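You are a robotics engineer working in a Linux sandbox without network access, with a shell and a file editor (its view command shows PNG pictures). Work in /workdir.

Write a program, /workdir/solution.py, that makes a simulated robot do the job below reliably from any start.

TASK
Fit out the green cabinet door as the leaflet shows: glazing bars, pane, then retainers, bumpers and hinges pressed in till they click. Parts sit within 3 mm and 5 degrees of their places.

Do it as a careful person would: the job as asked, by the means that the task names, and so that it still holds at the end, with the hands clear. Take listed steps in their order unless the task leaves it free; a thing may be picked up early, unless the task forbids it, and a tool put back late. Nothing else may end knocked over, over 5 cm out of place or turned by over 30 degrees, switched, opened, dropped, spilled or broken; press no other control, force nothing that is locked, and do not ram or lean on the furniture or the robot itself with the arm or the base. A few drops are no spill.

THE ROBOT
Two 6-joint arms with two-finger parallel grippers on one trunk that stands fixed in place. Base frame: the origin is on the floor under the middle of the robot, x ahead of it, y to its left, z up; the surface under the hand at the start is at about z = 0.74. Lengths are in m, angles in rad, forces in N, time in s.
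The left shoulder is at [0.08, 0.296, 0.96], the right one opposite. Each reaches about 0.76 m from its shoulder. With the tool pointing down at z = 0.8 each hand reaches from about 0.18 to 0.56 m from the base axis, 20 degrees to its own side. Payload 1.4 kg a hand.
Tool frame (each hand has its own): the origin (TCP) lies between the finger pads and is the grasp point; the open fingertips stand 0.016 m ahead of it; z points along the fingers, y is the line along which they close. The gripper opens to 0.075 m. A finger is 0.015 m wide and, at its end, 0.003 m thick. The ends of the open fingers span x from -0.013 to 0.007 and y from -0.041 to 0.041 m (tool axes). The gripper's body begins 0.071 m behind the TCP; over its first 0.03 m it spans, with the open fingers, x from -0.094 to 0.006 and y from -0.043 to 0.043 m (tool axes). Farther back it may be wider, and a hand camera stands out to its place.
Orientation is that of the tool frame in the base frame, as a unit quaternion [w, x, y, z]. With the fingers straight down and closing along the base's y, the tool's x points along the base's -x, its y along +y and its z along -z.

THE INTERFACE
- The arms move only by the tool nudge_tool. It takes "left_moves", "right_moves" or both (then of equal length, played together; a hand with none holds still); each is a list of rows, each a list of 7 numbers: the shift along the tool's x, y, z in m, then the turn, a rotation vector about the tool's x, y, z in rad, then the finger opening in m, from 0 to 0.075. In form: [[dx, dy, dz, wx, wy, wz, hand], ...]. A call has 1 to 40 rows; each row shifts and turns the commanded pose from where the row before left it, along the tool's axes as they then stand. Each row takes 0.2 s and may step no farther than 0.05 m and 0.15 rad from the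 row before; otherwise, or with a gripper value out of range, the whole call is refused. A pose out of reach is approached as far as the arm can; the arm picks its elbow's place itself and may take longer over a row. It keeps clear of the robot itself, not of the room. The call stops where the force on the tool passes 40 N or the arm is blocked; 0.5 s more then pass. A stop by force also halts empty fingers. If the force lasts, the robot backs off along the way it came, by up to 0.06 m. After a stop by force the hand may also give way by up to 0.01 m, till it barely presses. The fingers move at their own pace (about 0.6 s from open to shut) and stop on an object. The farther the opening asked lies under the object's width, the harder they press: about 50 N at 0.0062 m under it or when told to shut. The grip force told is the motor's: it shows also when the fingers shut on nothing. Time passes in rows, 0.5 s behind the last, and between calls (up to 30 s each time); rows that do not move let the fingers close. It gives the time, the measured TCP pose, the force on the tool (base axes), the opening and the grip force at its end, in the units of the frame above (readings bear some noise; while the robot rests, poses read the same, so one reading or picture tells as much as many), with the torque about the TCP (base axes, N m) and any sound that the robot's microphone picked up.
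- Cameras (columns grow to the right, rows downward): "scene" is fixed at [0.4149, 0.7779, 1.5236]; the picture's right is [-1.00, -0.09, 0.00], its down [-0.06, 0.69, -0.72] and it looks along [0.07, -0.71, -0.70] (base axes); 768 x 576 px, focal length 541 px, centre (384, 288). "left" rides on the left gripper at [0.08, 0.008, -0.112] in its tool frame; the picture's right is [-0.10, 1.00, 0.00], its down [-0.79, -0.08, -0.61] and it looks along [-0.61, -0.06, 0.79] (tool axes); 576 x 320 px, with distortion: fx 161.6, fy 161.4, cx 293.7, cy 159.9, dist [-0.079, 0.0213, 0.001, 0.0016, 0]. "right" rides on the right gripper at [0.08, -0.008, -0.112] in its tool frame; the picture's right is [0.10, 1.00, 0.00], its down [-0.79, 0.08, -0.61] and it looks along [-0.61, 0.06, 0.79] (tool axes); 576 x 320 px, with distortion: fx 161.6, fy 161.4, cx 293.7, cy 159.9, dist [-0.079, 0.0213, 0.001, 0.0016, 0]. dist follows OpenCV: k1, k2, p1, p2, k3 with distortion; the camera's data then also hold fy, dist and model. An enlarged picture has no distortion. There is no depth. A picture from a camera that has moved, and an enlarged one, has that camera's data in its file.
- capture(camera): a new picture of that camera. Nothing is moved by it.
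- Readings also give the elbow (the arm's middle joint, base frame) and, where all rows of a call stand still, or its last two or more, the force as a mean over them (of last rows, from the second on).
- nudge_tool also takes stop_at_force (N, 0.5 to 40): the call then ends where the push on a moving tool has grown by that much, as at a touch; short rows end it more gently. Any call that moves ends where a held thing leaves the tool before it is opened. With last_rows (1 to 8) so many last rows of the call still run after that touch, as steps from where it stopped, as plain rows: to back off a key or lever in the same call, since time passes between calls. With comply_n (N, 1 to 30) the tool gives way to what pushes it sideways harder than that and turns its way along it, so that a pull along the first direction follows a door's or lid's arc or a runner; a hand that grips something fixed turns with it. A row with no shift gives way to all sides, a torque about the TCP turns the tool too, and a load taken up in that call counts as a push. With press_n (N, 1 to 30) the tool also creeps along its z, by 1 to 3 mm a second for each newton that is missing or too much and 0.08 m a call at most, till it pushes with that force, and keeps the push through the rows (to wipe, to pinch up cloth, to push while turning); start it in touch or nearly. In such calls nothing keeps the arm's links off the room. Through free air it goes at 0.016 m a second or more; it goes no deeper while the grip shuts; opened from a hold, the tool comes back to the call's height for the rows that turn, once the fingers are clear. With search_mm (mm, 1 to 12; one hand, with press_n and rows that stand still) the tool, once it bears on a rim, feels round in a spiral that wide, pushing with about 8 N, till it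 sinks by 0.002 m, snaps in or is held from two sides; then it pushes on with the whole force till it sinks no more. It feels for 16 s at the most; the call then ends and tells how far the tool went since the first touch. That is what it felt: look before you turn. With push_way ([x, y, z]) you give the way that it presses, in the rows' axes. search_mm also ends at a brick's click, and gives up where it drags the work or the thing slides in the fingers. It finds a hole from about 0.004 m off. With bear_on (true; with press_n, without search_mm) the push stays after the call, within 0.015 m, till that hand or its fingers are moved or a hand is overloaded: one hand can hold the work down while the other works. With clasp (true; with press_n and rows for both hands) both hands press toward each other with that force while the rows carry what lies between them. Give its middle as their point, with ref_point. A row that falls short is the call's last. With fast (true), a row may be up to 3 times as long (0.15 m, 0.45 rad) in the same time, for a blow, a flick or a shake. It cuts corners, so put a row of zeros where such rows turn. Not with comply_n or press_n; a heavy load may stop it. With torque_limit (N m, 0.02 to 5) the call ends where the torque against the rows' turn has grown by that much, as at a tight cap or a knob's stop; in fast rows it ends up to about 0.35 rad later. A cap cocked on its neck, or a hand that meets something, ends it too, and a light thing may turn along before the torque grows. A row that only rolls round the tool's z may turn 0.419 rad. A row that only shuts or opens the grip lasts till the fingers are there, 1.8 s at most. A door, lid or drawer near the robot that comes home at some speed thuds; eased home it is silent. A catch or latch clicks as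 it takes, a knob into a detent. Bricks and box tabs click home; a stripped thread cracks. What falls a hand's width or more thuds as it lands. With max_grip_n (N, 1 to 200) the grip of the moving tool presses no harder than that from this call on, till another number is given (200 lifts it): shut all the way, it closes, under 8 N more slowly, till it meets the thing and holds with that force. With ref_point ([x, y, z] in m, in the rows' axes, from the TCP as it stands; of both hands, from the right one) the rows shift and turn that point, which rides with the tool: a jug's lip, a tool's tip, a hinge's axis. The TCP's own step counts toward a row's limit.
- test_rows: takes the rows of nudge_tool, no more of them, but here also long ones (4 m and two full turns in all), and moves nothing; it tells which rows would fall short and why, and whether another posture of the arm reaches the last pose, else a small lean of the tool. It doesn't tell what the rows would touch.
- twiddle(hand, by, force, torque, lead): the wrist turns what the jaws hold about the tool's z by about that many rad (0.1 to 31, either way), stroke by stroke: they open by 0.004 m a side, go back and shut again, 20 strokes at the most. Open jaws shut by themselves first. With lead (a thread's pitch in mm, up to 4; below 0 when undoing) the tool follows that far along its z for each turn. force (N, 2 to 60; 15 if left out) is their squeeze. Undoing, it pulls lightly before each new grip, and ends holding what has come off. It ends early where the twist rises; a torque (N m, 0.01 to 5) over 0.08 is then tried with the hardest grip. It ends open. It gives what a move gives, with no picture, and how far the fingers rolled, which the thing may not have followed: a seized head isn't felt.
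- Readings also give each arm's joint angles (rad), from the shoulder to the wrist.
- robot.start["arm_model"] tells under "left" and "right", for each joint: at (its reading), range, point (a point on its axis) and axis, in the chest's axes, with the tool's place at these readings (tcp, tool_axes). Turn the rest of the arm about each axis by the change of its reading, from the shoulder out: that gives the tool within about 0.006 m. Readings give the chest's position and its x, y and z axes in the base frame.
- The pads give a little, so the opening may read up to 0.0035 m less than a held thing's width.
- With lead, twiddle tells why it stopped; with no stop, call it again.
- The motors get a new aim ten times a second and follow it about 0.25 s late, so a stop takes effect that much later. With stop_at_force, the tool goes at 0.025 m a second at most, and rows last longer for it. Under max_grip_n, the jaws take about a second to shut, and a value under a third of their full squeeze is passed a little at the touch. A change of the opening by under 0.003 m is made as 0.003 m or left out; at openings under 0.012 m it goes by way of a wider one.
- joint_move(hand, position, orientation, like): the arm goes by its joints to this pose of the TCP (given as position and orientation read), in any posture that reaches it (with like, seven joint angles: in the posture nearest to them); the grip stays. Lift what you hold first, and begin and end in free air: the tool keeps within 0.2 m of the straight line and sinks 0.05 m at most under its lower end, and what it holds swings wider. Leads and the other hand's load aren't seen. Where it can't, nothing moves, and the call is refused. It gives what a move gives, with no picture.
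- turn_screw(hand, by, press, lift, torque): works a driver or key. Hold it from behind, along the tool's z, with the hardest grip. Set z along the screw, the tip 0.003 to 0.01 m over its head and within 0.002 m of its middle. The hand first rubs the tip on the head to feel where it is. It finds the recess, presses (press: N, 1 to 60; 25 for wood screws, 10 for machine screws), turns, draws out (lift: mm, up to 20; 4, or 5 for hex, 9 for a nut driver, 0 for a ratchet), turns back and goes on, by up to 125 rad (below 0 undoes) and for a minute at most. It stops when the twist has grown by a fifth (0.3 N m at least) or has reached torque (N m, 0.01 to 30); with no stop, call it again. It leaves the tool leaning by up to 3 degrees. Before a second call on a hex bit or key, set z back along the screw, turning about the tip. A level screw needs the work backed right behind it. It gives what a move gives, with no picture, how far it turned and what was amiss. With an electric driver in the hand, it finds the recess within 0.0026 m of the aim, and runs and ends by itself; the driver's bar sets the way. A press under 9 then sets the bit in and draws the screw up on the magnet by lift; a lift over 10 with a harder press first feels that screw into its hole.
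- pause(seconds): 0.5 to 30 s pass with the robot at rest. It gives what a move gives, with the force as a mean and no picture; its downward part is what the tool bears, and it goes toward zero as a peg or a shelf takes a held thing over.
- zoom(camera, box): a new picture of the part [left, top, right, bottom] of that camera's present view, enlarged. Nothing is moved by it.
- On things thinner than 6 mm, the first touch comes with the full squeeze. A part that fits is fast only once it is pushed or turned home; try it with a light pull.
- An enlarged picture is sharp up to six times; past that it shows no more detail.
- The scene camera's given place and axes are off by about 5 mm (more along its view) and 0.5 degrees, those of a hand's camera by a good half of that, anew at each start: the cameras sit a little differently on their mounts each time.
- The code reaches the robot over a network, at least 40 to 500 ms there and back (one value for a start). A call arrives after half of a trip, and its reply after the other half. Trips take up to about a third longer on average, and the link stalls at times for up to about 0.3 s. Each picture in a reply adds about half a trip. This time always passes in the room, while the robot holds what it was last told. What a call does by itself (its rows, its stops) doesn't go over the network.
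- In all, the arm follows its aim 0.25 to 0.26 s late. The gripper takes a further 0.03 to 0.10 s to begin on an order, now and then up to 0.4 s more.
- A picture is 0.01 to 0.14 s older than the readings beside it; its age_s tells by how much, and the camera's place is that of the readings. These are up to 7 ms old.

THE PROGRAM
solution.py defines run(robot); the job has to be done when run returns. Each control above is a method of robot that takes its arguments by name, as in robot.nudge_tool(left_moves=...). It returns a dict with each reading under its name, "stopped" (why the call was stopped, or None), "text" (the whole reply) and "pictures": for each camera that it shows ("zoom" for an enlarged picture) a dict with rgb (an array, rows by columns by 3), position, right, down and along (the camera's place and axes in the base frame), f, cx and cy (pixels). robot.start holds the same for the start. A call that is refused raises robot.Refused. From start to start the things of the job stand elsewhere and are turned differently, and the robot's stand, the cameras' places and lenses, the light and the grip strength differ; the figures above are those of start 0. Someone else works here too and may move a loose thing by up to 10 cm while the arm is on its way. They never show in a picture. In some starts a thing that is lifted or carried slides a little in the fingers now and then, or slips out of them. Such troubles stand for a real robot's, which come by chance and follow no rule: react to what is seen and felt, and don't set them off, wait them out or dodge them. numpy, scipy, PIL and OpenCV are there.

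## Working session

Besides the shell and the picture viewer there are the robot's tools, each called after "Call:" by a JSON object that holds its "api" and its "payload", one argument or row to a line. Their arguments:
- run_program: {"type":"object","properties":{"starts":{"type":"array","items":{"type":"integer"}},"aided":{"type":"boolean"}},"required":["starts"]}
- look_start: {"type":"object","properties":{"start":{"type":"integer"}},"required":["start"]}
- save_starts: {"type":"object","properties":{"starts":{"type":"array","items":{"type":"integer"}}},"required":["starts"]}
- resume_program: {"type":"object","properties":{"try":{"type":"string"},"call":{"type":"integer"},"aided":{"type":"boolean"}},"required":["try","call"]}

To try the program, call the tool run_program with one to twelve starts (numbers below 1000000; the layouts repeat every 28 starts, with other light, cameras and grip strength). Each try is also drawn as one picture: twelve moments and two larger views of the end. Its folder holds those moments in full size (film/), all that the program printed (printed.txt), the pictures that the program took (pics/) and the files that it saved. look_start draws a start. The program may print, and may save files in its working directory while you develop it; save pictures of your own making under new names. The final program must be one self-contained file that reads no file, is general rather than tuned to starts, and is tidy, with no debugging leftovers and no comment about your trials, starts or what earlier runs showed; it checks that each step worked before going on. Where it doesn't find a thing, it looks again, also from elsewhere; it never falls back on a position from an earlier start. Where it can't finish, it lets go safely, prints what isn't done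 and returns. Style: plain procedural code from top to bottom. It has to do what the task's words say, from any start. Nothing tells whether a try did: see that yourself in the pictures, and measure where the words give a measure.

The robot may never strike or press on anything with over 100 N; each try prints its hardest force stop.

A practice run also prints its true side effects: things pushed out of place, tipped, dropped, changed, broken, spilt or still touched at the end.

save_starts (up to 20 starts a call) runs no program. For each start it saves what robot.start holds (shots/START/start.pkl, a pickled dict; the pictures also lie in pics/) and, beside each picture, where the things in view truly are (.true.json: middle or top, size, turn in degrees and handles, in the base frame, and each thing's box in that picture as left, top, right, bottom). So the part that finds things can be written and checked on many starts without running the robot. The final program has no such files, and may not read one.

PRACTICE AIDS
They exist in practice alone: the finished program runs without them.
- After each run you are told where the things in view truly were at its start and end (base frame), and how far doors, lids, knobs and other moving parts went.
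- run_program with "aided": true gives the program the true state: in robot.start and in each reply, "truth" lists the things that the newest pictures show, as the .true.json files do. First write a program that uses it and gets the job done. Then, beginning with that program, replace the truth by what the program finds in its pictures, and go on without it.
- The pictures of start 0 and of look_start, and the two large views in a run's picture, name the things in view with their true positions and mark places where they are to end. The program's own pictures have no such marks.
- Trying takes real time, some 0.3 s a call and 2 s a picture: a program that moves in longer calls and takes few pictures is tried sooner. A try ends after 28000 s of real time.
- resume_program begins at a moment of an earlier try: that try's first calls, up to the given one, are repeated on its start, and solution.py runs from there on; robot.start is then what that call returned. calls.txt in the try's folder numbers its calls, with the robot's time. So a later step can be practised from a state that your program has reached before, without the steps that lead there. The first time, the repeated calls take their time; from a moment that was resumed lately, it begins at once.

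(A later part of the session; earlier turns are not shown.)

```bash
cd /workdir; cat src/d_see.py src/e_look.py
```

```text
# ---------------------------------------------------------------- matching shapes to pictures

WOOD_RGB = np.array([175.0, 130.0, 78.0])


def project(picture, points):
    return points[..., :2] / np.maximum(points[..., 2:], 1e-3) * picture['f'] + picture['centre']


def rays(picture, pixels):
    return np.c_[(pixels - picture['centre']) / picture['f'], np.ones(len(pixels))]


def appearance(rgb):
    level = np.log(rgb + 6)
    return np.stack([1 - (level[..., 0] - level[..., 2]) / 0.77, level[..., 1] - np.log(136)], -1)


def entry(solid, eye, directions):
    """How far along each ray it enters the convex solid."""
    planes = solid['planes']
    rate = planes[:, :3] @ directions.T
    rate[rate == 0] = 1e-12
    t = -(planes[:, :3] @ eye + planes[:, 3])[:, None] / rate
    near, far = np.where(rate < 0, t, 0).max(0), np.where(rate > 0, t, np.inf).min(0)
    if 'round' in solid:
        off = eye[:2] - solid['round'][:2]
        a, b = directions[:, 0] ** 2 + directions[:, 1] ** 2 + 1e-12, directions[:, :2] @ off
        root = np.sqrt(np.maximum(b * b - a * (off @ off - solid['round'][2] ** 2), 0))
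        near, far = np.maximum(near, (-b - root) / a), np.minimum(far, (-b + root) / a)
    return np.where((near < far) & (near > 0), near, np.inf)


def cast(bodies, directions):
    """Depth and look of what each ray meets. A body is a shape and its pose before the camera."""
    depth, look = np.full(len(directions), np.inf), np.full(len(directions), WOOD)
    for shape, T in bodies:
        eye, local = inv(T)[:3, 3], directions @ T[:3, :3]
        for solid in shape:
            t = entry(solid, eye, local)
            hit = np.flatnonzero(t < depth)
            on_top = eye[2] + t[hit] * local[hit, 2] > solid['corners'][-1, 2] - 2e-5
            if solid['look'] == GREEN:
                # A painted side that is seen at a glancing angle mirrors what lies behind it.
                face = (solid['planes'] @ np.c_[eye + t[hit, None] * local[hit], np.ones(len(hit))].T).argmax(0)
                shows = on_top | (np.abs(local[hit, face % 3]) > 0.1 * np.linalg.norm(local[hit], axis=1))
                hit, on_top = hit[shows], on_top[shows]
            look[hit] = np.where(on_top, solid['look'], SIDE_LOOK.get(solid['look'], solid['look']))
            depth[hit] = t[hit]
    return depth, look


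def outline(shape, eye):
    """Points along all edges of a shape, and the edges' directions there."""
    points, tangents = [], []
    for solid in shape:
        lines = list(solid['lines'])
        if 'round' in solid:
            x, y, r, low, high = solid['round']
            a = np.linspace(0, 2 * np.pi, int(2 * np.pi * r / (0.5 * MM)), endpoint=False)
            for z in (low, high):
                points.append(np.c_[x + r * np.cos(a), y + r * np.sin(a), np.full(len(a), z)])
                tangents.append(np.c_[-np.sin(a), np.cos(a), 0 * a])
            toward = np.arctan2(eye[1] - y, eye[0] - x)
            aside = np.arccos(min(1, r / np.hypot(eye[0] - x, eye[1] - y)))
            for b in (toward - aside, toward + aside):
                lines.append([np.array([x + r * np.cos(b), y + r * np.sin(b), z]) for z in (low, high)])
        for p, q in lines:
            count = int(np.linalg.norm(q - p) / (0.7 * MM)) + 1
            points.append(p + np.outer((np.arange(count) + 0.5) / count, q - p))
            tangents.append(np.tile((q - p) / np.linalg.norm(q - p), (count, 1)))
    return np.vstack(points), np.vstack(tangents)


def visible_edges(picture, shape, T, others):
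    """The edge points that show in the picture: point, pixel, normal and the looks on both sides."""
    points, tangents = outline(shape, inv(T)[:3, 3])
    seen = apply(T, points)
    pixels = project(picture, seen)
    size = np.array(picture['rgb'].shape[1::-1])
    keep = (seen[:, 2] > 0.02) & (pixels > 6).all(1) & (pixels < size - 7).all(1)
    points, seen, pixels = points[keep], seen[keep], pixels[keep]
    along = project(picture, seen + 1e-5 * tangents[keep] @ T[:3, :3].T) - pixels
    along /= np.linalg.norm(along, axis=1)[:, None] + 1e-12
    bodies = [(shape, T)] + others
    cells = np.c_[pixels // 4, seen[:, 2] // 0.003, np.arctan2(along[:, 1], along[:, 0]) % np.pi // 0.5]
    keep = np.unique(cells @ [1, 1e3, 1e6, 1e9], return_index=True)[1]
    keep = keep[cast(bodies, rays(picture, pixels[keep]))[0] > seen[keep, 2] - 0.7 * MM]
    points, pixels, normals = points[keep], pixels[keep], along[keep, ::-1] * [1, -1]
    look = cast(bodies, rays(picture, np.vstack([pixels + k * normals for k in (-2.5, -0.15, 0.15, 2.5)])))[1].reshape(4, -1)
    keep = (look[0] == look[1]) & (look[2] == look[3]) & (look[1] != look[2]) & (look < HAND).all(0)
    return points[keep], pixels[keep], normals[keep], look[1, keep], look[2, keep]


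def find_edges(picture, pixels, normals, inner, outer, reach):
    """How far along its normal each edge really lies, and whether it was found at all."""
    s = np.arange(-reach - 3, reach + 3.01, 0.5)
    profile = 0
    for k in (-1.2, 0, 1.2):
        at = ((pixels + k * normals[:, ::-1] * [1, -1])[:, None] + s[:, None] * normals[:, None]).astype(np.float32)
        profile = profile + cv2.remap(picture['rgb'], at[..., 0], at[..., 1], cv2.INTER_CUBIC, borderMode=cv2.BORDER_REPLICATE) / 3
    profile = np.maximum(profile, 0)
    looks = appearance(profile)
    before, after = looks[:, :-10], looks[:, 10:]
    inner, outer = LOOKS[inner][:, None], LOOKS[outer][:, None]
    wanted = (outer - inner)[..., :2]
    telling = wanted / (outer ** 2 + inner ** 2)[..., 2:]
    step = ((after - before) * telling).sum(2) / (wanted * telling).sum(2)
    unlike = (((after - outer[..., :2]) / outer[..., 2:]) ** 2 + ((before - inner[..., :2]) / inner[..., 2:]) ** 2).sum(2) / 6
    change = profile[:, 8:] - profile[:, :-8]
    slope = ((profile[:, 6:-2] + profile[:, 5:-3] - profile[:, 3:-5] - profile[:, 2:-6]) * change).sum(2)
    slope /= np.linalg.norm(change, axis=2) + 1
    middle = slope[:, 1:-1]
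    peak = (middle >= slope[:, :-2]) & (middle > slope[:, 2:]) & (middle > 6) & (step > 0.25)
    score = peak * np.minimum(step, 1) * np.sqrt(np.abs(middle)) / (1 + unlike) / (1 + 0.5 * (s[5:-5] / reach) ** 2)
    i, j = np.arange(len(pixels)), score.argmax(1) + 1
    a, b, c = slope[i, j - 1], slope[i, j], slope[i, j + 1]
    return s[j + 4] + 0.25 * (c - a) / np.maximum(2 * b - a - c, 1e-6), score.max(1) > 0


def match(pictures, shape, guess, spread, others, reaches, riders=(), start=None):
    """Fit a shape's pose before the camera to its edges in pictures taken from one place.

    spread is the guess's uncertainty along the shape's axes, others are bodies that stay put and riders
    bodies that move with it. Gives the pose, the share of edges that agree (of all, and of those that
    run in the worst direction), their count and a score.
    """
    T = guess if start is None else start
    prior = np.diag(1 / np.square(spread)) if np.ndim(spread) == 1 else np.linalg.inv(spread)
    for reach in reaches:
        found, expected = [np.zeros((0, 7))], np.zeros((2, 2))
        for picture in pictures:
            around = list(others) + [(rider, T @ place) for rider, place in riders]
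            points, pixels, normals, inner, outer = visible_edges(picture, shape, T, around)
            if len(points):
                offset, ok = find_edges(picture, pixels, normals, inner, outer, reach)
                edges = pixels + offset[:, None] * normals
                picture['dbg'][id(shape)] = (pixels, edges, ok)  #D
                slack = np.maximum(1, picture['f'] * 0.22 * MM / apply(T, points)[:, 2:])
                found.append(np.c_[points, rays(picture, edges)[:, :2], normals * picture['f'] / slack][ok])
                expected += normals.T @ normals
        points, edges, normals = np.split(np.vstack(found), [3, 5], axis=1)
        if len(points) < 6:
            return dict(pose=T, share=0.0, weakest=0.0, count=0, score=0.0)
        for scale in np.geomspace(reach, max(reach / 6, 0.6), 8):
            seen = apply(T, points)
            miss = ((edges - seen[:, :2] / seen[:, 2:]) * normals).sum(1)
            pull = np.c_[normals, -(normals * seen[:, :2]).sum(1) / seen[:, 2]] / seen[:, 2:] @ T[:3, :3]
            J = np.c_[pull, np.cross(points, pull)]
            weight = 1 / (1 + (miss / scale) ** 2) ** 2 / max(scale, 1.5) ** 2
            info = J.T @ (J * weight[:, None]) + prior
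            T = moved(T, np.linalg.solve(info, J.T @ (weight * miss) + prior @ between(T, guess)))
    agreeing, away = normals[np.abs(miss) < 1.5], between(T, guess)
    agreeing /= np.linalg.norm(agreeing, axis=1)[:, None]
    count, share = len(agreeing), len(agreeing) / np.trace(expected)
    weakest = np.linalg.eigvals(np.linalg.solve(expected + np.eye(2), agreeing.T @ agreeing)).real.min()
    score = count * np.sqrt(share) * np.exp(-0.07 * np.sqrt(away @ prior @ away))
    return dict(pose=T, share=share, weakest=weakest, count=count, score=score)


def best_of(fits):
    return max(fits, key=lambda fit: fit['score'])


def search(pictures, shape, fit, guess, spread, others, reaches, steps, riders=()):
    """Try to better a fit by matching anew from poses that lie some steps off it."""
    for step in steps:
        for sign in (1, -1):
            other = match(pictures, shape, guess, spread, others, reaches, riders, moved(fit['pose'], sign * np.array(step)))
            fit = best_of([fit, other])
    return fit


def surface_map(picture, kind):
    """1 where a pixel has the colour of that kind of surface."""
    rgb = cv2.GaussianBlur(picture['rgb'], (0, 0), 0.7)
    cool, bright = np.moveaxis(appearance(rgb), -1, 0)
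    green = np.log((rgb[..., 1] + 6) / (rgb[..., 0] + 6))
    masks = {GREEN: (cool > 0.6) & (cool < 2) & (bright < -0.4) & (green > 0.1),
             BLUE: (cool > 1.9) & (rgb[..., 2] > 1.2 * rgb[..., 1]),
             WHITE: (cool > 0.55) & (cool < 1.3) & (bright > 0.05),
             GREY: (cool > 0.7) & (cool < 1.6) & (bright > -0.9) & (bright < 0.2) & (green < 0.14),
             METAL: (cool > 0.5) & (cool < 1.4) & (bright > -0.5)}
    return masks[kind].astype(np.float32)


def candidates(picture, camera, shape, kind, level, yaws, hidden, cell, count):
    """Likely poses of a shape that stands on the table, from a top view of its colour at one level."""
    half = int(0.5 / cell)
    ground = (np.mgrid[-half:half + 1, -half:half + 1].T * cell).reshape(-1, 2)
    ahead = camera[:2, 2] / np.linalg.norm(camera[:2, 2])
    ground = ground + camera[:2, 3] + 0.2 * ahead
    pixels = project(picture, apply(inv(camera), np.c_[ground, np.full(len(ground), level)]))
    pixels = pixels.reshape(2 * half + 1, -1, 2).astype(np.float32)
    evidence = 2 * surface_map(picture, kind) - 1
    height, width = evidence.shape
    coarse = np.mgrid[1:width:4, 1:height:4].T
    covered = np.isfinite(cast(hidden, rays(picture, coarse.reshape(-1, 2)))[0]).reshape(coarse.shape[:2])
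    evidence[cv2.resize(covered.astype(np.uint8), (width, height), interpolation=cv2.INTER_NEAREST) > 0] = 0
    top_view = cv2.remap(evidence, pixels[..., 0], pixels[..., 1], cv2.INTER_LINEAR)
    solids = [s for s in shape if s['look'] == kind and s['corners'][-1, 2] > 0.005 * (kind != BLUE)]
    radius = int(max(np.linalg.norm(s['corners'][:, :2], axis=1).max() for s in solids) / cell) + 7
    grid = (np.mgrid[-radius:radius + 1, -radius:radius + 1].T * cell).reshape(-1, 2)
    best, best_yaw = np.full(top_view.shape, -1.0), np.zeros(top_view.shape)
    for yaw in yaws:
        local = np.c_[grid @ rot([0, 0, yaw])[:2, :2], np.full(len(grid), -1e3)]
        inside = np.isfinite(cast([(solids, flat(0, 0, -1e3))], local)[0]).reshape(2 * radius + 1, -1)
        distance = cv2.distanceTransform((~inside).astype(np.uint8), cv2.DIST_L2, 3)
        rim = (distance > 2) & (distance < 6)
        score = cv2.filter2D(top_view, -1, (inside / inside.sum() - rim / rim.sum()).astype(np.float32) / 2)
        best_yaw[score > best], best = yaw, np.maximum(best, score)
    found = []
    while len(found) < count and best.max() > 0.3:
        row, column = np.unravel_index(best.argmax(), best.shape)
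        found.append((flat(*ground[row * (2 * half + 1) + column], 0, best_yaw[row, column]), best.max()))
        cv2.circle(best, (int(column), int(row)), 12, -1, -1)
    return found


# ---------------------------------------------------------------- looking

def snap(hand, window):
    """An enlarged picture of a window of the hand's camera, balanced on the table's colour."""
    reply = hand['robot'].zoom(camera=hand['name'], box=[float(k) for k in window])
    listen(hand, reply)
    shot = reply['pictures']['zoom']
    sample = shot['rgb'][::4, ::4].reshape(-1, 3) + 1.0
    wood = sample[(sample[:, 0] > 1.5 * sample[:, 2]) & (sample[:, 0] > sample[:, 1]) & (sample[:, 0] > 70)]
    if len(wood) > 0.15 * len(sample):
        hand['gain'] = WOOD_RGB / np.median(wood, axis=0)
    picture = dict(rgb=(shot['rgb'] * hand['gain']).astype(np.float32), f=shot['f'],
                   centre=np.array([shot['cx'], shot['cy']]) - 0.5)
    note_picture(hand, picture, shot)  #D
    return picture


def whole_view(hand):
    height, width = hand['lens']['rgb'].shape[:2]
    return snap(hand, [0, 0, width, height])


def close_up(hand, points, margin):
    """A picture of just these points of the door's frame, with a margin in pixels."""
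    lens = hand['lens']
    size = np.array(lens['rgb'].shape[1::-1])
    seen = apply(inv(camera(hand)), np.atleast_2d(points))
    seen[:, 2] = np.maximum(seen[:, 2], np.maximum(0.02, np.linalg.norm(seen[:, :2], axis=1) / 2.2))
    K = np.array([[lens['f'], 0, lens['cx']], [0, lens['fy'], lens['cy']], [0, 0, 1]])
    pixels = cv2.projectPoints(seen, np.zeros(3), np.zeros(3), K, np.array(lens['dist'], float))[0][:, 0]
    low, high = np.clip(pixels.min(0) - margin, 0, size), np.clip(pixels.max(0) + margin, 0, size)
    half = size / 2 * np.clip(((high - low) / size).max(), 1 / 6, 1)
    middle = np.clip((low + high) / 2, half, size - half)
    return snap(hand, np.clip(np.r_[middle - half, middle + half], 0, np.r_[size, size]))


def own_bodies(hand):
    """The gripper and what it holds, as its camera sees them."""
    T = inv(hand['mount'])
    held = hand['held']
    return [(gripper_shape(hand['width']), T)] + ([(held['kind']['shape'], T @ held['pose'])] if held else [])


def sight_door(hand, fitted, pictures, spread=(0.003, 0.012), reaches=(9, 5, 3, 2), learn=False):
    """Correct the hand's idea of its pose by the door in these pictures."""
    view, others = camera(hand), own_bodies(hand)
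    covariance = spread_about(view[:3, 3], np.repeat(spread, 3))
    fit = best_of(match(pictures, DOOR, inv(view), covariance, others, reaches[k:], fitted) for k in (0, 1))
    if fit['share'] < 0.8 and spread[0] > 0.01:
        steps = np.eye(6)[:2] * 1.5 * spread[0]
        fit = search(pictures, DOOR, fit, inv(view), covariance, others, reaches[1:], steps, fitted)
    seen = inv(fit['pose']) @ inv(hand['mount'])
    log('  door', round(fit['share'], 2), fit['count'], gap(tool(hand), seen) * 1e3)  #D
    if fit['share'] < (0.68 if learn else 0.45) or fit['count'] < 80:
        return False
    if learn:
        hand['sightings'].append((links(hand), seen))
        calibrate(hand)
    hand['fix'] = gap(modelled(hand, links(hand), hand['errors']), seen)
    return True


def fingertip_pixels(pictures):
    """The two fingertips, which stay dark in all pictures while the room behind them changes."""
    first = pictures[0]
    brightest = 0
    for picture in pictures:
        shift = np.c_[np.eye(2), first['centre'] - picture['centre']]
        brightest = np.maximum(brightest, cv2.warpAffine(picture['rgb'][..., 0], shift, first['rgb'].shape[1::-1],
                                                         borderMode=cv2.BORDER_REPLICATE))
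    brightest = cv2.GaussianBlur(brightest, (0, 0), 0.8)
    dark = brightest < (np.percentile(brightest, 4) + np.median(brightest)) / 2
    labels = cv2.connectedComponents(cv2.morphologyEx(dark.astype(np.uint8), cv2.MORPH_OPEN, np.ones((3, 3))))[1]
    touching = np.bincount(labels[-3], minlength=3)
    tips = []
    for label in np.argsort(-touching[1:])[:2] + 1:
        rows, columns = np.nonzero(labels == label)
        if touching[label] < 20 or np.ptp(columns[rows < rows.min() + 12]) > 22:
            return None
        tips.append([columns[rows < rows.min() + 4].mean(), rows.min() - 0.5])
    return np.array(sorted(tips))


def place_camera(hand, pictures):
    """Find the camera's true place on the gripper from where it sees the open fingertips."""
    tips = fingertip_pixels(pictures)
    if tips is None:
        return False
    directions = rays(pictures[0], tips) @ hand['mount'][:3, :3].T
    across = [np.eye(3) - np.outer(d, d) / (d @ d) for d in directions]
    ends = [FINGERTIP + [0, s * (hand['width'] / 2 + 1.3 * MM), 0] for s in (-1, 1)]
    place = np.linalg.solve(sum(across), sum(A @ end for A, end in zip(across, ends)))
    log('mount', tips.ravel(), (place - hand['mount'][:3, 3]) @ hand['mount'][:3, :3] * 1e3, [round(float(np.linalg.norm(A @ (end - place))) * 1e3, 2) for A, end in zip(across, ends)])  #D
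    if np.linalg.norm(place - hand['mount'][:3, 3]) > 0.04 or np.linalg.norm(across[0] @ (ends[0] - place)) > 0.001:
        return False
    change = flat(*(hand['mount'][:3, 3] - place))
    hand['mount'] = pose(hand['mount'][:3, :3], place)
    hand['sightings'] = [(q, T @ change) for q, T in hand['sightings']]
    return True


def fit_door(hand, picture):
    """The best fit of the door anywhere in a picture, or None."""
    eye, others, spread, fits = camera(hand), own_bodies(hand), [0.04] * 3 + [0.12] * 3, []
    steps = np.diag([0.025, 0.025, 0.02, 0, 0, 0.15])[[1, 0, 5, 2, 1, 0]]
    for place, _ in candidates(picture, eye, DOOR, GREEN, TOP * MM, np.radians(range(0, 180, 12)), others, 0.005, 2):
        guess = inv(eye) @ place
        fits.append(match([picture], DOOR, guess, spread, others, (20, 12, 8, 5, 3, 2)))
    if not fits:
        return None
    fit = best_of(fits)
    fit = search([picture], DOOR, fit, fit['pose'], spread, others, (12, 8, 5, 3, 2), steps)
    fits = [match([picture], DOOR, fit['pose'] @ flat(0, 0, 0, turn), spread, others, (5, 3, 2)) for turn in (0, np.pi)]
    log('door fits', [(round(f['share'], 2), f['count']) for f in fits])  #D
    return best_of(fits)


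def find_door(hand):
    """Look for the door from above and make its frame the hand's frame."""
    for view in ((0.40, 0.06, 1.0, -30, 12), (0.36, 0.10, 0.96, -20, 20), (0.42, 0.2, 1.0, -50, 20), (0.40, 0.3, 1.0, 0, 15)):
        travel(hand, from_base(hand, *view))
        fit = fit_door(hand, whole_view(hand))
        if fit and fit['share'] > 0.72 and fit['count'] > 200:
            door = camera(hand) @ fit['pose']
            hand['base'] = inv(flat(door[0, 3], door[1, 3], 0, yaw_of(door))) @ hand['base']
            hand['sightings'].append((links(hand), inv(fit['pose']) @ inv(hand['mount'])))
            calibrate(hand)
            return
    raise Trouble('the door was not found')


def get_bearings(hand):
    """Find the door, then learn the arm's errors and its camera's place from several views of it."""
    def fingertips():
        x, y = hand['lens']['cx'], hand['lens']['cy']
        return snap(hand, [x - 90, y - 62, x + 90, y + 38])

    hand['grip'], fingers = OPEN, []
    for view in ((0.32, 0.42, 0.98, 10, 0), (0.34, 0.33, 0.94, 0, 0), (0.30, 0.22, 0.92, 0, 0)):
        travel(hand, from_base(hand, *view))
        fingers.append(fingertips())
    find_door(hand)
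    views = ((0.40, 0.08, 0.88, -25, 12), (0.47, 0.06, 0.88, -75, 30), (0.43, 0.03, 0.86, 0, 33),
             (0.50, 0.02, 0.88, -35, 47), (0.40, 0.14, 0.92, -50, 35))
    placed = False
    for k, view in enumerate(views + views):
        if k >= len(views) and placed and len(hand['sightings']) >= 4:
            break
        travel(hand, from_base(hand, *view))
        pictures = [whole_view(hand)]
        if sight_door(hand, [], pictures, (0.015, 0.05), (16, 10, 6, 3)):
            pictures.append(close_up(hand, [[x, y, 0.02] for x in (-0.02, 0.13) for y in (-0.12, 0.12)], 0))
            sight_door(hand, [], pictures, reaches=(4, 3, 2), learn=True)
        if not placed:
            fingers.append(fingertips())
            placed = place_camera(hand, fingers)
    if not placed or len(hand['sightings']) < 4:
        raise Trouble('the %s hand could not get its bearings' % hand['name'])
    calibrate(hand)
    log('errors', hand['errors'] * 1e3, 'door in base', inv(moved(hand['base'], hand['errors'][:6]))[:3, 3] * 1e3)  #D
    for q, T in hand['sightings']: log('  res', gap(modelled(hand, q, hand['errors']), T) * 1e3)  #D


def park(hand):
    goal = from_base(hand, 0.32, 0.42, 0.98, 25, 10)
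    if np.linalg.norm(gap(tool(hand), goal)[:3]) > 0.03:
        travel(hand, goal)
```

```bash
cd /workdir; cat src/f_pick.py src/g_fit.py
```

```text
# ---------------------------------------------------------------- finding and picking up

def part_kind(name, shape, colour, level, rest, yaws, proof, grip, leeway, width, opening, wobble, slides):
    """level: the height of its coloured face; rest: the height at which it waits; proof: the share of its edges that
    must show; grip: where the fingertips go, give or take the leeway; wobble: by how much it may roll, pitch and yaw
    as it is gripped; slides: how it may sink and pitch in the fingers later on."""
    return dict(name=name, shape=shape, colour=colour, level=level * MM, rest=rest * MM, yaws=np.radians(yaws),
                proof=proof, grip=np.array(grip) * MM, leeway=np.array(leeway) * MM, width=width * MM,
                opening=opening * MM, wobble=np.array(wobble) * 1e-3, slides=np.array(slides) * [MM, 1],
                corners=np.vstack([solid['corners'] for solid in shape]))


BAR_SLIDES = [(drop, pitch) for drop in (0, 5) for pitch in (0, 0.12, 0.25, 0.4, 0.6)]
KINDS = {kind['name']: kind for kind in (
    part_kind('long bar', LONG_BAR, GREEN, 12, 0, range(0, 180, 3), 0.56, (-70, 0, 2), (5, 2.5, 2.5), 14, 23, (8, 6, 8), BAR_SLIDES),
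    part_kind('short bar', SHORT_BAR, GREEN, 12, 0, range(0, 180, 4), 0.45, (-30, 0, 2), (5, 2.5, 2.5), 14, 23, (8, 6, 8), BAR_SLIDES),
    part_kind('pane', PANE, BLUE, 4, 0, range(0, 180, 10), 0.8, (0, 0, 9), (4, 2.5, 3.5), 3, 24, (8, 6, 8),
              [(drop, 0) for drop in range(0, 24, 4)]),
    part_kind('retainer', RETAINER, WHITE, 20, 6, [0], 0.3, (-2.3, 0, 14), (3.3, 2.5, 2.5), 14, 21, (80, 30, 0.1), [(0, 0), (4, 0)]),
    part_kind('bumper', BUMPER, GREY, 24, 6, [0], 0.3, (-2.3, 0, 13.5), (3.3, 2.5, 2.5), 16, 24, (60, 30, 0.1), [(0, 0), (4, 0)]),
    part_kind('hinge', HINGE, METAL, 13.5, 0, range(0, 360, 12), 0.3, (4, 0, 45), (4, 2.5, 6), 18, 30, (10, 10, 10),
              [(drop, 0) for drop in range(0, 42, 6)]))}
CARRY = 0.1
SURVEY_VIEWS = ((0.38, 0.3, 0.97, 0, 8), (0.48, 0.3, 0.97, 0, 18), (0.52, 0.38, 0.97, 10, 22), (0.44, 0.16, 0.98, -20, 15))


def surroundings(hand, fitted):
    """The gripper, the door and the parts fitted to it, as the camera sees them."""
    T = inv(camera(hand))
    return own_bodies(hand) + [(DOOR, T)] + [(shape, T @ place) for shape, place in fitted]


def over_door(place):
    return abs(place[0, 3]) < 0.13 and abs(place[1, 3]) < 0.18


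def facing(hand, kind, place):
    """The same place of a part, with its x as near to the arm's own direction as its symmetry allows."""
    yaw, out = yaw_of(place), outward(hand, place[:3, 3])
    if len(kind['yaws']) == 1:
        yaw = out
    elif kind['name'] != 'hinge' and np.cos(yaw - out) < 0:
        yaw += np.pi
    return flat(*place[:3, 3], yaw)


def sight_part(hand, kind, guess, pictures, fitted, reaches):
    """The fit of a resting part near the guess, with its pose in the door's frame."""
    eye = camera(hand)
    spread = [0.008, 0.008, 0.002, 0.005, 0.005, 0.1 if len(kind['yaws']) > 1 else 1e-4]
    riders = [(BLOCK_TOP, np.eye(4))] if kind['rest'] and not over_door(guess) else []
    fit = match(pictures, kind['shape'], inv(eye) @ guess, spread, surroundings(hand, fitted), reaches, riders)
    log('  part', round(fit['share'], 2), fit['count'], (eye @ fit['pose'])[:3, 3] * 1e3, between(guess, eye @ fit['pose']) * 1e3, round(fit['weakest'], 2))  #D
    return dict(fit, pose=eye @ fit['pose'])


def find(hand, kind, fitted):
    """The place of the nearest loose part of this kind."""
    for view in SURVEY_VIEWS:
        travel(hand, from_base(hand, *view))
        height, width = hand['lens']['rgb'].shape[:2]
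        picture = snap(hand, [width / 4, 0, 3 * width / 4, height / 2])
        found = []
        for place, score in candidates(picture, camera(hand), kind['shape'], kind['colour'], kind['level'], kind['yaws'],
                                       own_bodies(hand), 0.002, 6):
            if score > 0.7 and not over_door(place):
                fit = sight_part(hand, kind, raised(place, kind['rest']), [picture], fitted, (8, 5, 3, 2))
                if fit['share'] > 0.65 and fit['count'] >= 10:
                    found.append(fit['pose'])
        if found:
            return found[0] if kind['colour'] == GREEN else min(found, key=lambda place: place[0, 3])
    raise Trouble('no %s was found' % kind['name'])


def grasp_of(kind, place, tilt):
    return leaning(apply(place, kind['grip']), yaw_of(place), tilt)


def choose_tilt(hand, kind, places):
    """The least lean of the tool with which the arm reaches the part at all these places."""
    for tilt in np.radians(range(29, 70)):
        grasps = [raised(grasp_of(kind, place, tilt), height) for place in places for height in (0, CARRY)]
        if all(solve(hand, grasp, hand['at'], BENT) is not None for grasp in grasps):
            return tilt
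    raise Trouble('the %s is out of reach' % kind['name'])


def sight_held(hand, pictures, fitted):
    """Correct the hand's idea of how the part sits in its fingers. A large change needs strong evidence."""
    held = hand['held']
    others = surroundings(dict(hand, held=None), fitted)
    kind, guess = held['kind'], inv(hand['mount']) @ held['grasped']
    pivot, wobble = kind['grip'] + 0.005 * UP, kind['wobble']
    fit = slid = match(pictures, kind['shape'], guess, spread_about(pivot, [0.001, 0.0007, 0.0005, *wobble]), others, (10, 6, 3, 2))
    if fit['share'] < 0.85:
        loose = spread_about(pivot, [0.003, 0.001, 0.003, *wobble + [0, 0.05, 0]])
        slid = best_of(match(pictures, kind['shape'], tipped(guess, pivot, -drop * UP, [0, pitch, 0]), loose, others, (20, 12, 8, 5, 3, 2))
                       for drop, pitch in kind['slides'])
    log('  held', round(fit['share'], 2), fit['count'], between(guess, fit['pose']) * 1e3, 'slid', round(slid['share'], 2), slid['count'], between(guess, slid['pose']) * 1e3)  #D
    if slid['share'] > max(fit['share'] + 0.1, 0.4) and slid['count'] > 1.2 * fit['count'] + 15:
        log('SLID')  #D
        held['pose'] = held['grasped'] = hand['mount'] @ slid['pose']
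    elif fit['share'] > 0.4:
        held['pose'] = hand['mount'] @ fit['pose']


def held_pose(hand):
    return tool(hand) @ hand['held']['pose']


def holding_at(hand, place):
    """The tool's pose that puts the held part at this place."""
    return place @ inv(hand['held']['pose'])


def check_hold(hand):
    kind = hand['held']['kind']
    if not 0.7 * kind['width'] - 0.001 < hand['width'] < kind['width'] + 0.002:
        hand['held'] = None
        raise Trouble('the %s is not in the fingers' % kind['name'])


def carry(hand, target):
    """Take the held part over a place. The wide pane goes by a spot nearer the robot, to have room to turn."""
    source = hand['held']['source']
    if hand['held']['kind']['name'] == 'pane' and source[0, 3] > -0.03:
        travel(hand, holding_at(hand, flat(-0.04, source[1, 3], CARRY, yaw_of(source))))
    travel(hand, holding_at(hand, raised(target, CARRY)))
    check_hold(hand)


def look_again(hand, kind, place, tilt, height, fitted):
    """Hover over a resting part and tell its place anew."""
    hover(hand, raised(grasp_of(kind, place, tilt), height))
    if over_door(place):
        sight_door(hand, fitted, [whole_view(hand)])
    pictures = [close_up(hand, apply(place, kind['corners']), 12)]
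    fit = sight_part(hand, kind, place, pictures, fitted, (20, 12, 8, 5, 3)[height < 0.02:])
    if fit['weakest'] < kind['proof']:
        raise Trouble('the %s is no longer where it was' % kind['name'])
    return flat(*fit['pose'][:3, 3], yaw_of(fit['pose']))


def take_hold(hand, kind, place, tilt, fitted):
    """Close in on a resting part, looking twice on the way, and grip it."""
    log('PICK', hand['name'], kind['name'], place[:3, 3] * 1e3, 'yaw', round(np.degrees(yaw_of(place))), 'tilt', round(np.degrees(tilt)))  #D
    if hand['grip'] != kind['opening']:
        set_grip(hand, kind['opening'])
    travel(hand, raised(grasp_of(kind, place, tilt), CARRY))
    place = look_again(hand, kind, place, tilt, 0.055 if kind['name'] == 'hinge' else 0.035, fitted)
    allowance = np.zeros(3)
    for height, leeway in ((0.007, 1), (0.012, 1), (0.012, 1.15), (0.012, 1.4)):
        place = look_again(hand, kind, place, tilt, height, fitted)
        come_down(hand, grasp_of(kind, place @ flat(*allowance), tilt), FINGERTIP, 0.006, 0.0005)
        miss = apply(inv(place) @ tool(hand), FINGERTIP) - kind['grip']
        log('  grasp miss', miss * 1e3)  #D
        if (np.abs(miss) < leeway * np.array([3.3, 2.5, 2.5]) * MM).all():
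            break
        allowance = np.clip(allowance - 0.5 * miss, -0.003, 0.003)
    else:
        raise Trouble('the fingers would not settle round the %s' % kind['name'])
    local = inv(tool(hand)) @ place
    set_grip(hand, 0.0)
    log('  width', hand['width'], hand['reply'][hand['name'] + '_grip_force'], local[:3, 3] * 1e3)  #D
    pitch = np.arctan2(local[0, 2], local[2, 2])
    local = pose(rot([0, pitch, 0]), local[:3, 3] * [1, 0, 1])
    hand['held'] = dict(kind=kind, pose=local, grasped=local, source=place)
    check_hold(hand)
    return grasp_of(kind, place, tilt)


def pick(hand, kind, place, target, fitted):
    """Lift a part from its place, in a grip with which it can be set on the target."""
    place = facing(hand, kind, place)
    grasp = take_hold(hand, kind, place, choose_tilt(hand, kind, [place, target]), fitted)
    glide(hand, raised(grasp, 0.03))
    glide(hand, raised(grasp, CARRY), 0.02)
    check_hold(hand)
    sight_held(hand, [close_up(hand, apply(held_pose(hand), kind['corners']), 12)], fitted)
    log('  up', apply(held_pose(hand), centre_of(kind)) * 1e3, round(np.degrees(lean_of(held_pose(hand)))), 'truth', true_part(kind['name'], held_pose(hand)[:3, 3]))  #D


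# ---------------------------------------------------------------- fitting

def misfit(hand, target, points):
    """How far these points of the held part are from their places, along the target's axes."""
    return apply(inv(target) @ held_pose(hand), points) - points


def look_over(hand, target, fitted):
    """Correct the hand's pose by the door, and the held part's pose by what shows of it."""
    check_hold(hand)
    corners = hand['held']['kind']['corners']
    near = np.clip(corners, [-1, -0.035, 0], [0.03, 0.035, 1])
    pictures = [whole_view(hand), close_up(hand, np.r_[apply(held_pose(hand), near), apply(raised(target, 0.012), near)], 6)]
    sight_door(hand, fitted, pictures)
    sight_held(hand, pictures[1:], fitted)
    log('  at', between(target, held_pose(hand)) * 1e3, 'truth', true_part(hand['held']['kind']['name'], held_pose(hand)[:3, 3]), 'est', apply(held_pose(hand), centre_of(hand['held']['kind'])) * 1e3, round(np.degrees(lean_of(held_pose(hand)))))  #D


def watch(hand, target, points, fitted):
    """The misfit of these points by a new picture."""
    sight_door(hand, fitted, [whole_view(hand)], (0.002, 0.008), (5, 3, 2))
    return misfit(hand, target, points)


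def push(hand, target, point, force):
    """The load with which a point of the held part pushes with a force, along the target's axes."""
    return load_for(hand, apply(hand['held']['pose'], point), target[:3, :3] @ force)


def lean(hand, place, load):
    """Ease the held part toward a place against what it touches."""
    q = reach(hand, holding_at(hand, place))
    aim = q + load + (DEAD_BAND + BACKLASH) * np.clip((q - links(hand)) / 0.002, -1, 1)
    if not play(hand, np.linspace(hand['aim'], aim, 7)[1:]):
        raise Trouble('the %s arm was stopped' % hand['name'])
    check_hold(hand)


def land(hand, place, point, fitted, target, above=0.016):
    """Hover over a place, look, and set this point of the held part down on it."""
    hover(hand, holding_at(hand, raised(place, above)))
    look_over(hand, target, fitted)
    come_down(hand, holding_at(hand, place), apply(hand['held']['pose'], point), above - 0.004, 0.004)


def work_in(hand, target, fitted, point, depth, weight, spots, stance):
    """Rub a point of the held part to and fro under a light weight, from spot to spot, till it has sunk to the depth.

    stance gives the part's place and any further load for the point's height and the number of the rub.
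    """
    free = np.abs(spots).max(0) > 0
    spots, spot, way, grade, level = list(np.array(spots) * MM), None, np.zeros(2), 0, np.inf
    for rub in range(24):
        off = watch(hand, target, point, fitted)
        log('  work', grade * way, off * 1e3, true_part(hand['held']['kind']['name'], held_pose(hand)[:3, 3]))  #D
        if np.linalg.norm(off[:2] * free) > 0.01:
            return False
        if off[2] < depth:
            return np.linalg.norm(off[:2] * free) < 0.004
        if off[2] < level - 0.0015:
            grade = 0
        elif spot is not None and way @ (spot - off[:2]) > 0 and grade < 1.9:
            grade = max(grade + 0.25, 0.75)
        elif spots:
            spot = -MM * unit(off[:2] * free) if spot is None else spots.pop(0)
            way, grade = unit((spot - off[:2]) * free), 0.75
        else:
            break
        level = off[2]
        place, load = stance(max(level - 0.002, 0), rub if grade else 0)
        lean(hand, place, load + push(hand, target, point, weight * np.r_[grade * way, -1]))
    return False


def seat_bar(hand, target, fitted):
    """Near end first: draw it against the rebate and slide it into its notch, then swing the far end into its own."""
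    kind = hand['held']['kind']
    far = np.array([kind['corners'][:, 0].max(), 0, 0])
    near, spots = -far, [(0, 2), (0, -2.5), (0, 4), (0, -4)]

    def lying(x, near_height, far_height):
        return tipped(target, near, [x, 0, near_height], [0, (near_height - far_height) / (2 * far[0]), 0])

    def near_down(height, rub):
        return lying(-0.001, height, 0.026), push(hand, target, near, [-0.8, 0, 0])

    def far_down(height, rub):
        draw = 2 if rub % 2 and height < 0.013 else -0.7
        return lying(0, 0, height), push(hand, target, near, [draw, 0, -2.2])

    land(hand, lying(0.004, 0.012, 0.026), near, fitted, target)
    if not (work_in(hand, target, fitted, near, 0.003, 2.2, spots, near_down)
            and work_in(hand, target, fitted, far, 0.003, 0.1 / far[0], spots, far_down)):
        return False
    if kind['name'] == 'long bar':
        # The short bars will lie against the near rebate, so their laps want this bar on the near side of its play.
        lean(hand, target, push(hand, target, kind['grip'], -UP) + push(hand, target, np.zeros(3), [0, -2.5, 0]))
    lean(hand, target, push(hand, target, kind['grip'], -3 * UP))
    off = watch(hand, target, np.array([near, far, kind['grip']]), fitted)
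    log('  seated', *off * 1e3, true_part('bar', target[:3, 3]))  #D
    return off[:2, 2].max() < 0.004 and off[2, 2] < 0.0026


def seat_pane(hand, target, fitted):
    """One corner first: draw it into the rebate's corner, then lower the rest."""
    corners = np.array([[-129, 79, 0], [-129, -79, 0], [129, 79, 0], [129, -79, 0]]) * MM
    inward, tip = np.array([-1, 1, 0]), np.array([-0.04, -0.025, 0])
    land(hand, tipped(target, corners[0], -0.004 * inward, tip), corners[0], fitted, target, 0.025)
    log('  landed', *misfit(hand, target, corners) * 1e3)  #D
    for force in (0.9, 1.7, 2.4):
        lean(hand, tipped(target, corners[0], 0.001 * inward, tip), push(hand, target, corners[0], force * inward - 1.1 * UP))
        log('  drawn', *misfit(hand, target, corners) * 1e3)  #D
    for turn in (0, 0.015, -0.015, 0):
        load = push(hand, target, corners[0], (2 if turn else 1) * inward) + push(hand, target, np.zeros(3), -2.6 * UP)
        lean(hand, tipped(target, corners[0], 0.001 * inward, [0, 0, turn]), load)
        log('  level', *misfit(hand, target, corners) * 1e3)  #D
    lean(hand, target, push(hand, target, np.zeros(3), -2.6 * UP))
    off = watch(hand, target, corners, fitted)
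    log('  seen', *off * 1e3, true_part('pane', target[:3, 3]))  #D
    return off[:, 2].max() < 0.0035


def seat_peg(hand, target, fitted):
    """Lower a retainer, bumper or hinge into its hole, as far as it goes freely."""
    foot, rim = np.zeros(3), TOP * MM - target[2, 3]
    spots = [(2.5, 0), (-2.5, 0), (0, 2), (0, -2), (4.5, 0), (-4.5, 0)]

    def upright(height, rub):
        return target @ flat(0, 0, height, 0.025 * np.sin(rub * np.pi / 2)), 0

    land(hand, raised(target, rim), foot, fitted, target, 0.012)
    return work_in(hand, target, fitted, foot, rim / 2, 2, spots, upright)


def press_home(hand, target, fitted, clicks):
    """Press the held part down in short pulses of growing force until there is a new click."""
    off = watch(hand, target, np.zeros(3), fitted)
    point = apply(hand['held']['pose'], hand['held']['kind']['grip'][2] * UP)
    q, load = reach(hand, raised(tool(hand), -off[2])), load_for(hand, point, -UP)
    per_newton = gap(chain(hand, q)[0], chain(hand, q + load)[0])
    step = min(0.042 / np.linalg.norm(per_newton[:3]), 0.13 / np.linalg.norm(per_newton[3:]))
    for force in (16, 23, 30, 36):
        if hand['clicks'] > clicks:
            return
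        ramp = np.linspace(1, force, int(force / step) + 2)
        if not play(hand, [q + load * f for f in np.r_[ramp, ramp[::-1]]]):
            reset_aim(hand, q)
        log('  press', round(force), len(ramp), misfit(hand, target, np.zeros(3)) * 1e3, hand['width'], true_part(hand['held']['kind']['name'], target[:3, 3]))  #D
        check_hold(hand)


def let_go(hand):
    """Take the load off, open the fingers and rise clear."""
    opening = hand['held']['kind']['opening'] if hand['held'] else max(hand['grip'], 0.03)
    play(hand, [hand['q']])
    hand['held'] = None
    set_grip(hand, opening)
    rise(hand, 0.035)


def put_back(hand):
    """Return the held part to where it was taken from."""
    source = hand['held']['source']
    rise(hand, max(CARRY - held_pose(hand)[2, 3], 0.01))
    carry(hand, source)
    hover(hand, holding_at(hand, raised(source, 0.02)))
    come_down(hand, holding_at(hand, source), FINGERTIP, 0.014, 0.002)
    let_go(hand)


def shows_in_place(hand, kind, target, fitted):
    pictures = [whole_view(hand), close_up(hand, apply(target, kind['corners']), 12)]
    sight_door(hand, fitted + [(kind['shape'], target)], pictures)
    spread = [0.001, 0.001, 0.0005, 0.003, 0.003, 0.01 if len(kind['yaws']) > 1 else 1e-4]
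    fit = match(pictures[1:], kind['shape'], inv(camera(hand)) @ target, spread, surroundings(hand, fitted), (5, 3, 2))
    off = between(target, camera(hand) @ fit['pose'])
    log('INSPECT', kind['name'], round(fit['share'], 2), round(fit['weakest'], 2), fit['count'], off * 1e3, true_part(kind['name'], target[:3, 3]))  #D
    return fit['share'] > 0.45 and np.linalg.norm(off[:3]) < 0.003
```

```bash
cd /workdir; cat src/h_run.py; cat dev/dbg.py; cat dev/build.py; cat dev/ed.py; cat dev/sum.sh
```

```text
# ---------------------------------------------------------------- the job

STAGE = flat(-0.105, 0.07, TOP * MM)  # a spot on the door's near rail that both hands reach


def take_turn(hands, name):
    """One hand works at a time, while the other waits at its side."""
    park(hands['right' if name == 'left' else 'left'])
    return hands[name]


def hand_over(hands, kind, fitted):
    """Let the left hand set a part down where the right hand can reach it."""
    hand = take_turn(hands, 'left')
    pick(hand, kind, find(hand, kind, fitted), STAGE, fitted)
    carry(hand, STAGE)
    land(hand, STAGE, np.zeros(3), fitted, STAGE, 0.012)
    lean(hand, STAGE, push(hand, STAGE, np.zeros(3), -UP))
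    place = flat(*held_pose(hand)[:2, 3], STAGE[2, 3], yaw_of(held_pose(hand)))
    let_go(hand)
    rise(hand, CARRY - 0.035)
    log('STAGED', place[:3, 3] * 1e3, true_part(kind['name'], place[:3, 3]))  #D
    return place


def back_off(hands):
    """After a mishap, empty the hands and bring them up to a safe height."""
    for hand in hands.values():
        if hand['held']:
            put_back(hand)
        elif hand['grip'] == 0:
            let_go(hand)
        height = apply(tool(hand), FINGERTIP)[2]
        if height < CARRY - 0.015:
            rise(hand, CARRY + 0.01 - height)


def put_in(hands, name, kind, target, fitted):
    """Fetch a part and set it in its place. True if it needs no more pressing."""
    seat = {GREEN: seat_bar, BLUE: seat_pane}.get(kind['colour'], seat_peg)
    staged = hand_over(hands, kind, fitted) if name == 'right' and kind['name'] == 'hinge' else None
    hand = take_turn(hands, name)
    target = facing(hand, kind, target)
    pick(hand, kind, find(hand, kind, fitted) if staged is None else staged, target, fitted)
    carry(hand, target)
    checkpoint('carried%d' % len(fitted), hands['left'], hands['right'], target, fitted)  #D
    clicks = hand['clicks']
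    for _ in range(5):
        if seat(hand, target, fitted):
            break
        log('AGAIN')  #D
    else:
        raise Trouble('the %s would not go in' % kind['name'])
    if seat is seat_peg:
        press_home(hand, target, fitted, clicks)
    let_go(hand)
    if not shows_in_place(hand, kind, target, fitted) and hand['clicks'] == clicks:
        raise Trouble('the %s does not show in its place' % kind['name'])
    rise(hand, CARRY - 0.035)
    return seat is not seat_peg or hand['clicks'] > clicks


def press_again(hands, kind, target, fitted):
    """Grip a part that is in its hole anew, with the hand that stands more upright over it, and press it home."""
    hand = take_turn(hands, 'left' if target[1, 3] > 0.05 else 'right')
    target, clicks = facing(hand, kind, target), hand['clicks']
    take_hold(hand, kind, target, choose_tilt(hand, kind, [target]), fitted)
    press_home(hand, target, fitted, clicks)
    let_go(hand)
    rise(hand, CARRY - 0.035)
    return hand['clicks'] > clicks


def fit_part(hands, name, kind, target, fitted):
    """Put a part in and make it fast, trying again after a mishap."""
    placed = False
    for _ in range(7):
        try:
            back_off(hands)
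            fast = press_again(hands, kind, target, fitted) if placed else put_in(hands, name, kind, target, fitted)
            placed = True
            if fast:
                log('DONE', kind['name'], true_part(kind['name'], target[:3, 3]))  #D
                fitted.append((kind['shape'], target))
                checkpoint('done%d' % len(fitted), hands['left'], hands['right'], fitted)  #D
                return
        except Trouble as trouble:
            log('TROUBLE', trouble, [(t['name'][-8:], t['centre'], t['yaw'], t['tilt']) for t in DBG.get('truth', []) if kind['name'].split()[-1] in t['name']])  #D
    raise Trouble('the %s could not be fitted' % kind['name'])


STEPS = ([('left', 'long bar', flat(0, 0, NOTCH * MM, -np.pi / 2))]
         + [('left', 'short bar', flat(0, y * MM, NOTCH * MM)) for y in SHORT_BARS]
         + [('right', 'pane', flat(0, 0, LEDGE * MM, np.pi / 2))]
         + [('left', 'retainer', flat(x * MM, y * MM, 0.012)) for x, y in RETAINER_HOLES]
         + [('left', 'bumper', flat(x * MM, y * MM, 0.0115)) for x, y in BUMPER_HOLES]
         + [(name, 'hinge', flat(x * MM, y * MM, 0.010)) for name, (x, y) in zip(('right', 'left'), CUPS)])


def run(robot):
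    hands = {name: make_hand(robot, name) for name in ('left', 'right')}
    fitted = []
    try:
        for name in ('right', 'left'):
            get_bearings(take_turn(hands, name))
        for name, part, target in STEPS:
            fit_part(hands, name, KINDS[part], target, fitted)
        for hand in hands.values():
            park(hand)
        log('FINISHED')  #D
    except (Trouble, robot.Refused) as trouble:
        log('CRASH', __import__('traceback').format_exc()[-400:])  #D
        print('Stopped: %s. Not done: %s.' % (trouble, ', '.join(part for _, part, _ in STEPS[len(fitted):])))
import pickle, time, os
np.set_printoptions(precision=1, suppress=True, linewidth=220)
LOGF = open('log.txt' if os.path.exists('.link') else os.devnull, 'a')
DBG = dict(calls=0, pics=[], clock=0, n=0)
def log(*a):
    print(f"{DBG['calls']}/{DBG['clock']:.0f}s", ' '.join(' '.join(str(k).split(' ')).replace('  ', ' ').replace('  ', ' ').replace('[ ', '[') for k in a), file=LOGF, flush=True)
def note_reply(hand, reply):
    hand['reply'] = reply
    if 'truth' in reply: DBG['truth'] = reply['truth']
    if 'arm_model' in reply: return
    DBG['calls'] += 1; DBG['clock'] = reply['clock']
    extra = [l for l in reply['text'].split('\n') if not l.startswith(('left_', 'right_', 'chest', 'clock', 'left joints', 'right joints', 'stops so far', 'stopped in'))]
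    if extra or reply['stopped']: log('  !!', reply['stopped'], extra)
def note_picture(hand, picture, shot):
    DBG['calls'] += 1
    picture['dbg'] = {}; picture['n'] = DBG['calls']
    os.makedirs('my', exist_ok=True)
    pickle.dump(dict(raw=cv2.imencode('.png', shot['rgb'])[1], f=picture['f'], centre=picture['centre'], hand=dump_hand(hand)), open(f"my/{DBG['calls']:04d}.pkl", 'wb'))
    DBG['pics'].append(picture); flush_pics(8)
def dump_hand(hand):
    d = {k: v for k, v in hand.items() if k not in ('robot', 'reply')}
    d['lens'] = dict(d['lens'], rgb=np.broadcast_to(np.uint8(0), d['lens']['rgb'].shape[:2] + (0,)))
    return d
def draw(picture, k=1.5):
    im = cv2.resize(np.clip(picture['rgb'], 0, 255).astype(np.uint8)[..., ::-1], None, fx=k, fy=k, interpolation=cv2.INTER_CUBIC)
    for d in picture['dbg'].values():
        for u, v, ok in zip(*d):
            cv2.circle(im, tuple(np.round(((u + .5) * k - .5) * 8).astype(int)), 7, (0, 255, 0) if ok and np.linalg.norm(u - v) < 1.5 else (0, 0, 255), -1, cv2.LINE_AA, 3)
    return im
def flush_pics(keep=0):
    while len(DBG['pics']) > keep:
        p = DBG['pics'].pop(0); cv2.imwrite(f"my/{p['n']:04d}.jpg", draw(p), [cv2.IMWRITE_JPEG_QUALITY, 88])
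def load_pic(path):
    d = pickle.load(open(path, 'rb'))
    return dict(rgb=(cv2.imdecode(d['raw'], 1) * d['hand']['gain']).astype(np.float32), f=d['f'], centre=d['centre'], dbg={}), d['hand']


def checkpoint(tag, *state):
    pickle.dump((DBG['calls'], [dump_hand(s) if isinstance(s, dict) and 'robot' in s else s for s in state]), open(f'ck_{tag}.pkl', 'wb'))
    log('CHECKPOINT', tag, DBG['calls'])
def restore(robot, path):
    DBG['calls'], state = pickle.load(open(path, 'rb'))
    for s in state:
        if isinstance(s, dict) and 'mount' in s:
            s['robot'] = robot
            if s['held']: s['held']['kind'] = KINDS[s['held']['kind']['name']]; s['held'].setdefault('grasped', s['held']['pose'])
    return state
def true_part(name, near):
    things = [t for t in DBG.get('truth', []) if name.split()[-1] in t['name']]
    if not things: return None
    t = min(things, key=lambda t: np.linalg.norm(np.array(t['centre']) - [0.535, -0.05, 0.74] - near))
    return '%.0f %.0f %.0f y%.0f t%.0f' % (*(np.array(t['centre']) - [0.535, -0.05, 0.74]) * 1e3, t['yaw'], t['tilt'])
def find_checkpoint(robot, run):
    import glob
    best = None
    for f in glob.glob(f'/workdir/runs/{run:03d}_start*/ck_*.pkl'):
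        for s in pickle.load(open(f, 'rb'))[1]:
            if isinstance(s, dict) and 'mount' in s:
                d = np.abs(np.array(robot.start[s['name'] + '_joint angles'])[JOINTS] - s['q']).max()
                if best is None or d < best[0]: best = (d, f)
                break
    log('restore', best)
    return restore(robot, best[1])
def centre_of(kind):
    c = kind['corners']; return (c.min(0) + c.max(0)) / 2
import sys, glob, re
mode = sys.argv[1]
files = sorted(glob.glob('/workdir/src/*.py'))
parts = [open(f).read() for f in files]
if mode == 'final':
    text = ''.join(l for l in ''.join(parts).splitlines(True) if not l.rstrip().endswith('#D'))
    open('/workdir/solution.py', 'w').write(text.rstrip() + '\n')
else:
    text = parts[0] + open('/workdir/dev/dbg.py').read() + ''.join(parts[1:])
    open('/workdir/dev/lib.py', 'w').write(text)
    if mode != 'lib':
        text += ''.join(open(f).read() for f in sys.argv[2:])
        text += '''
_run = run
def run(robot):
    try:
        _run(robot)
    finally:
        flush_pics()
'''
        open('/workdir/solution.py', 'w').write(text)
compile(text, 'solution.py', 'exec')
print(len(text.splitlines()), 'lines')
def sub(f, a, b):
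    f = '/workdir/' + f
    s = open(f).read(); assert s.count(a) == 1, (f, a, s.count(a)); open(f, 'w').write(s.replace(a, b))
def cut(f, start, end, new=''):
    f = '/workdir/' + f
    s = open(f).read(); i = s.index(start); j = s.index(end, i + 1) if end else len(s); open(f, 'w').write(s[:i] + new + s[j:])
B,C,D,E,F,G,H=['src/%s.py'%n for n in ('b_shapes','c_arm','d_see','e_look','f_pick','g_fit','h_run')]
#!/bin/bash
# usage: sum.sh RUN [pattern]
for d in $(ls -d /workdir/runs/$(printf %03d $1)_* | sort -V); do echo "== $(basename $d) $(tail -1 $d/log.txt | cut -d' ' -f1)"; grep "${2:-DONE\|TROUBLE\|AGAIN\|CRASH\|SLID\|Error\|!! [^N]}" $d/log.txt | cut -c1-${3:-130}; done
```

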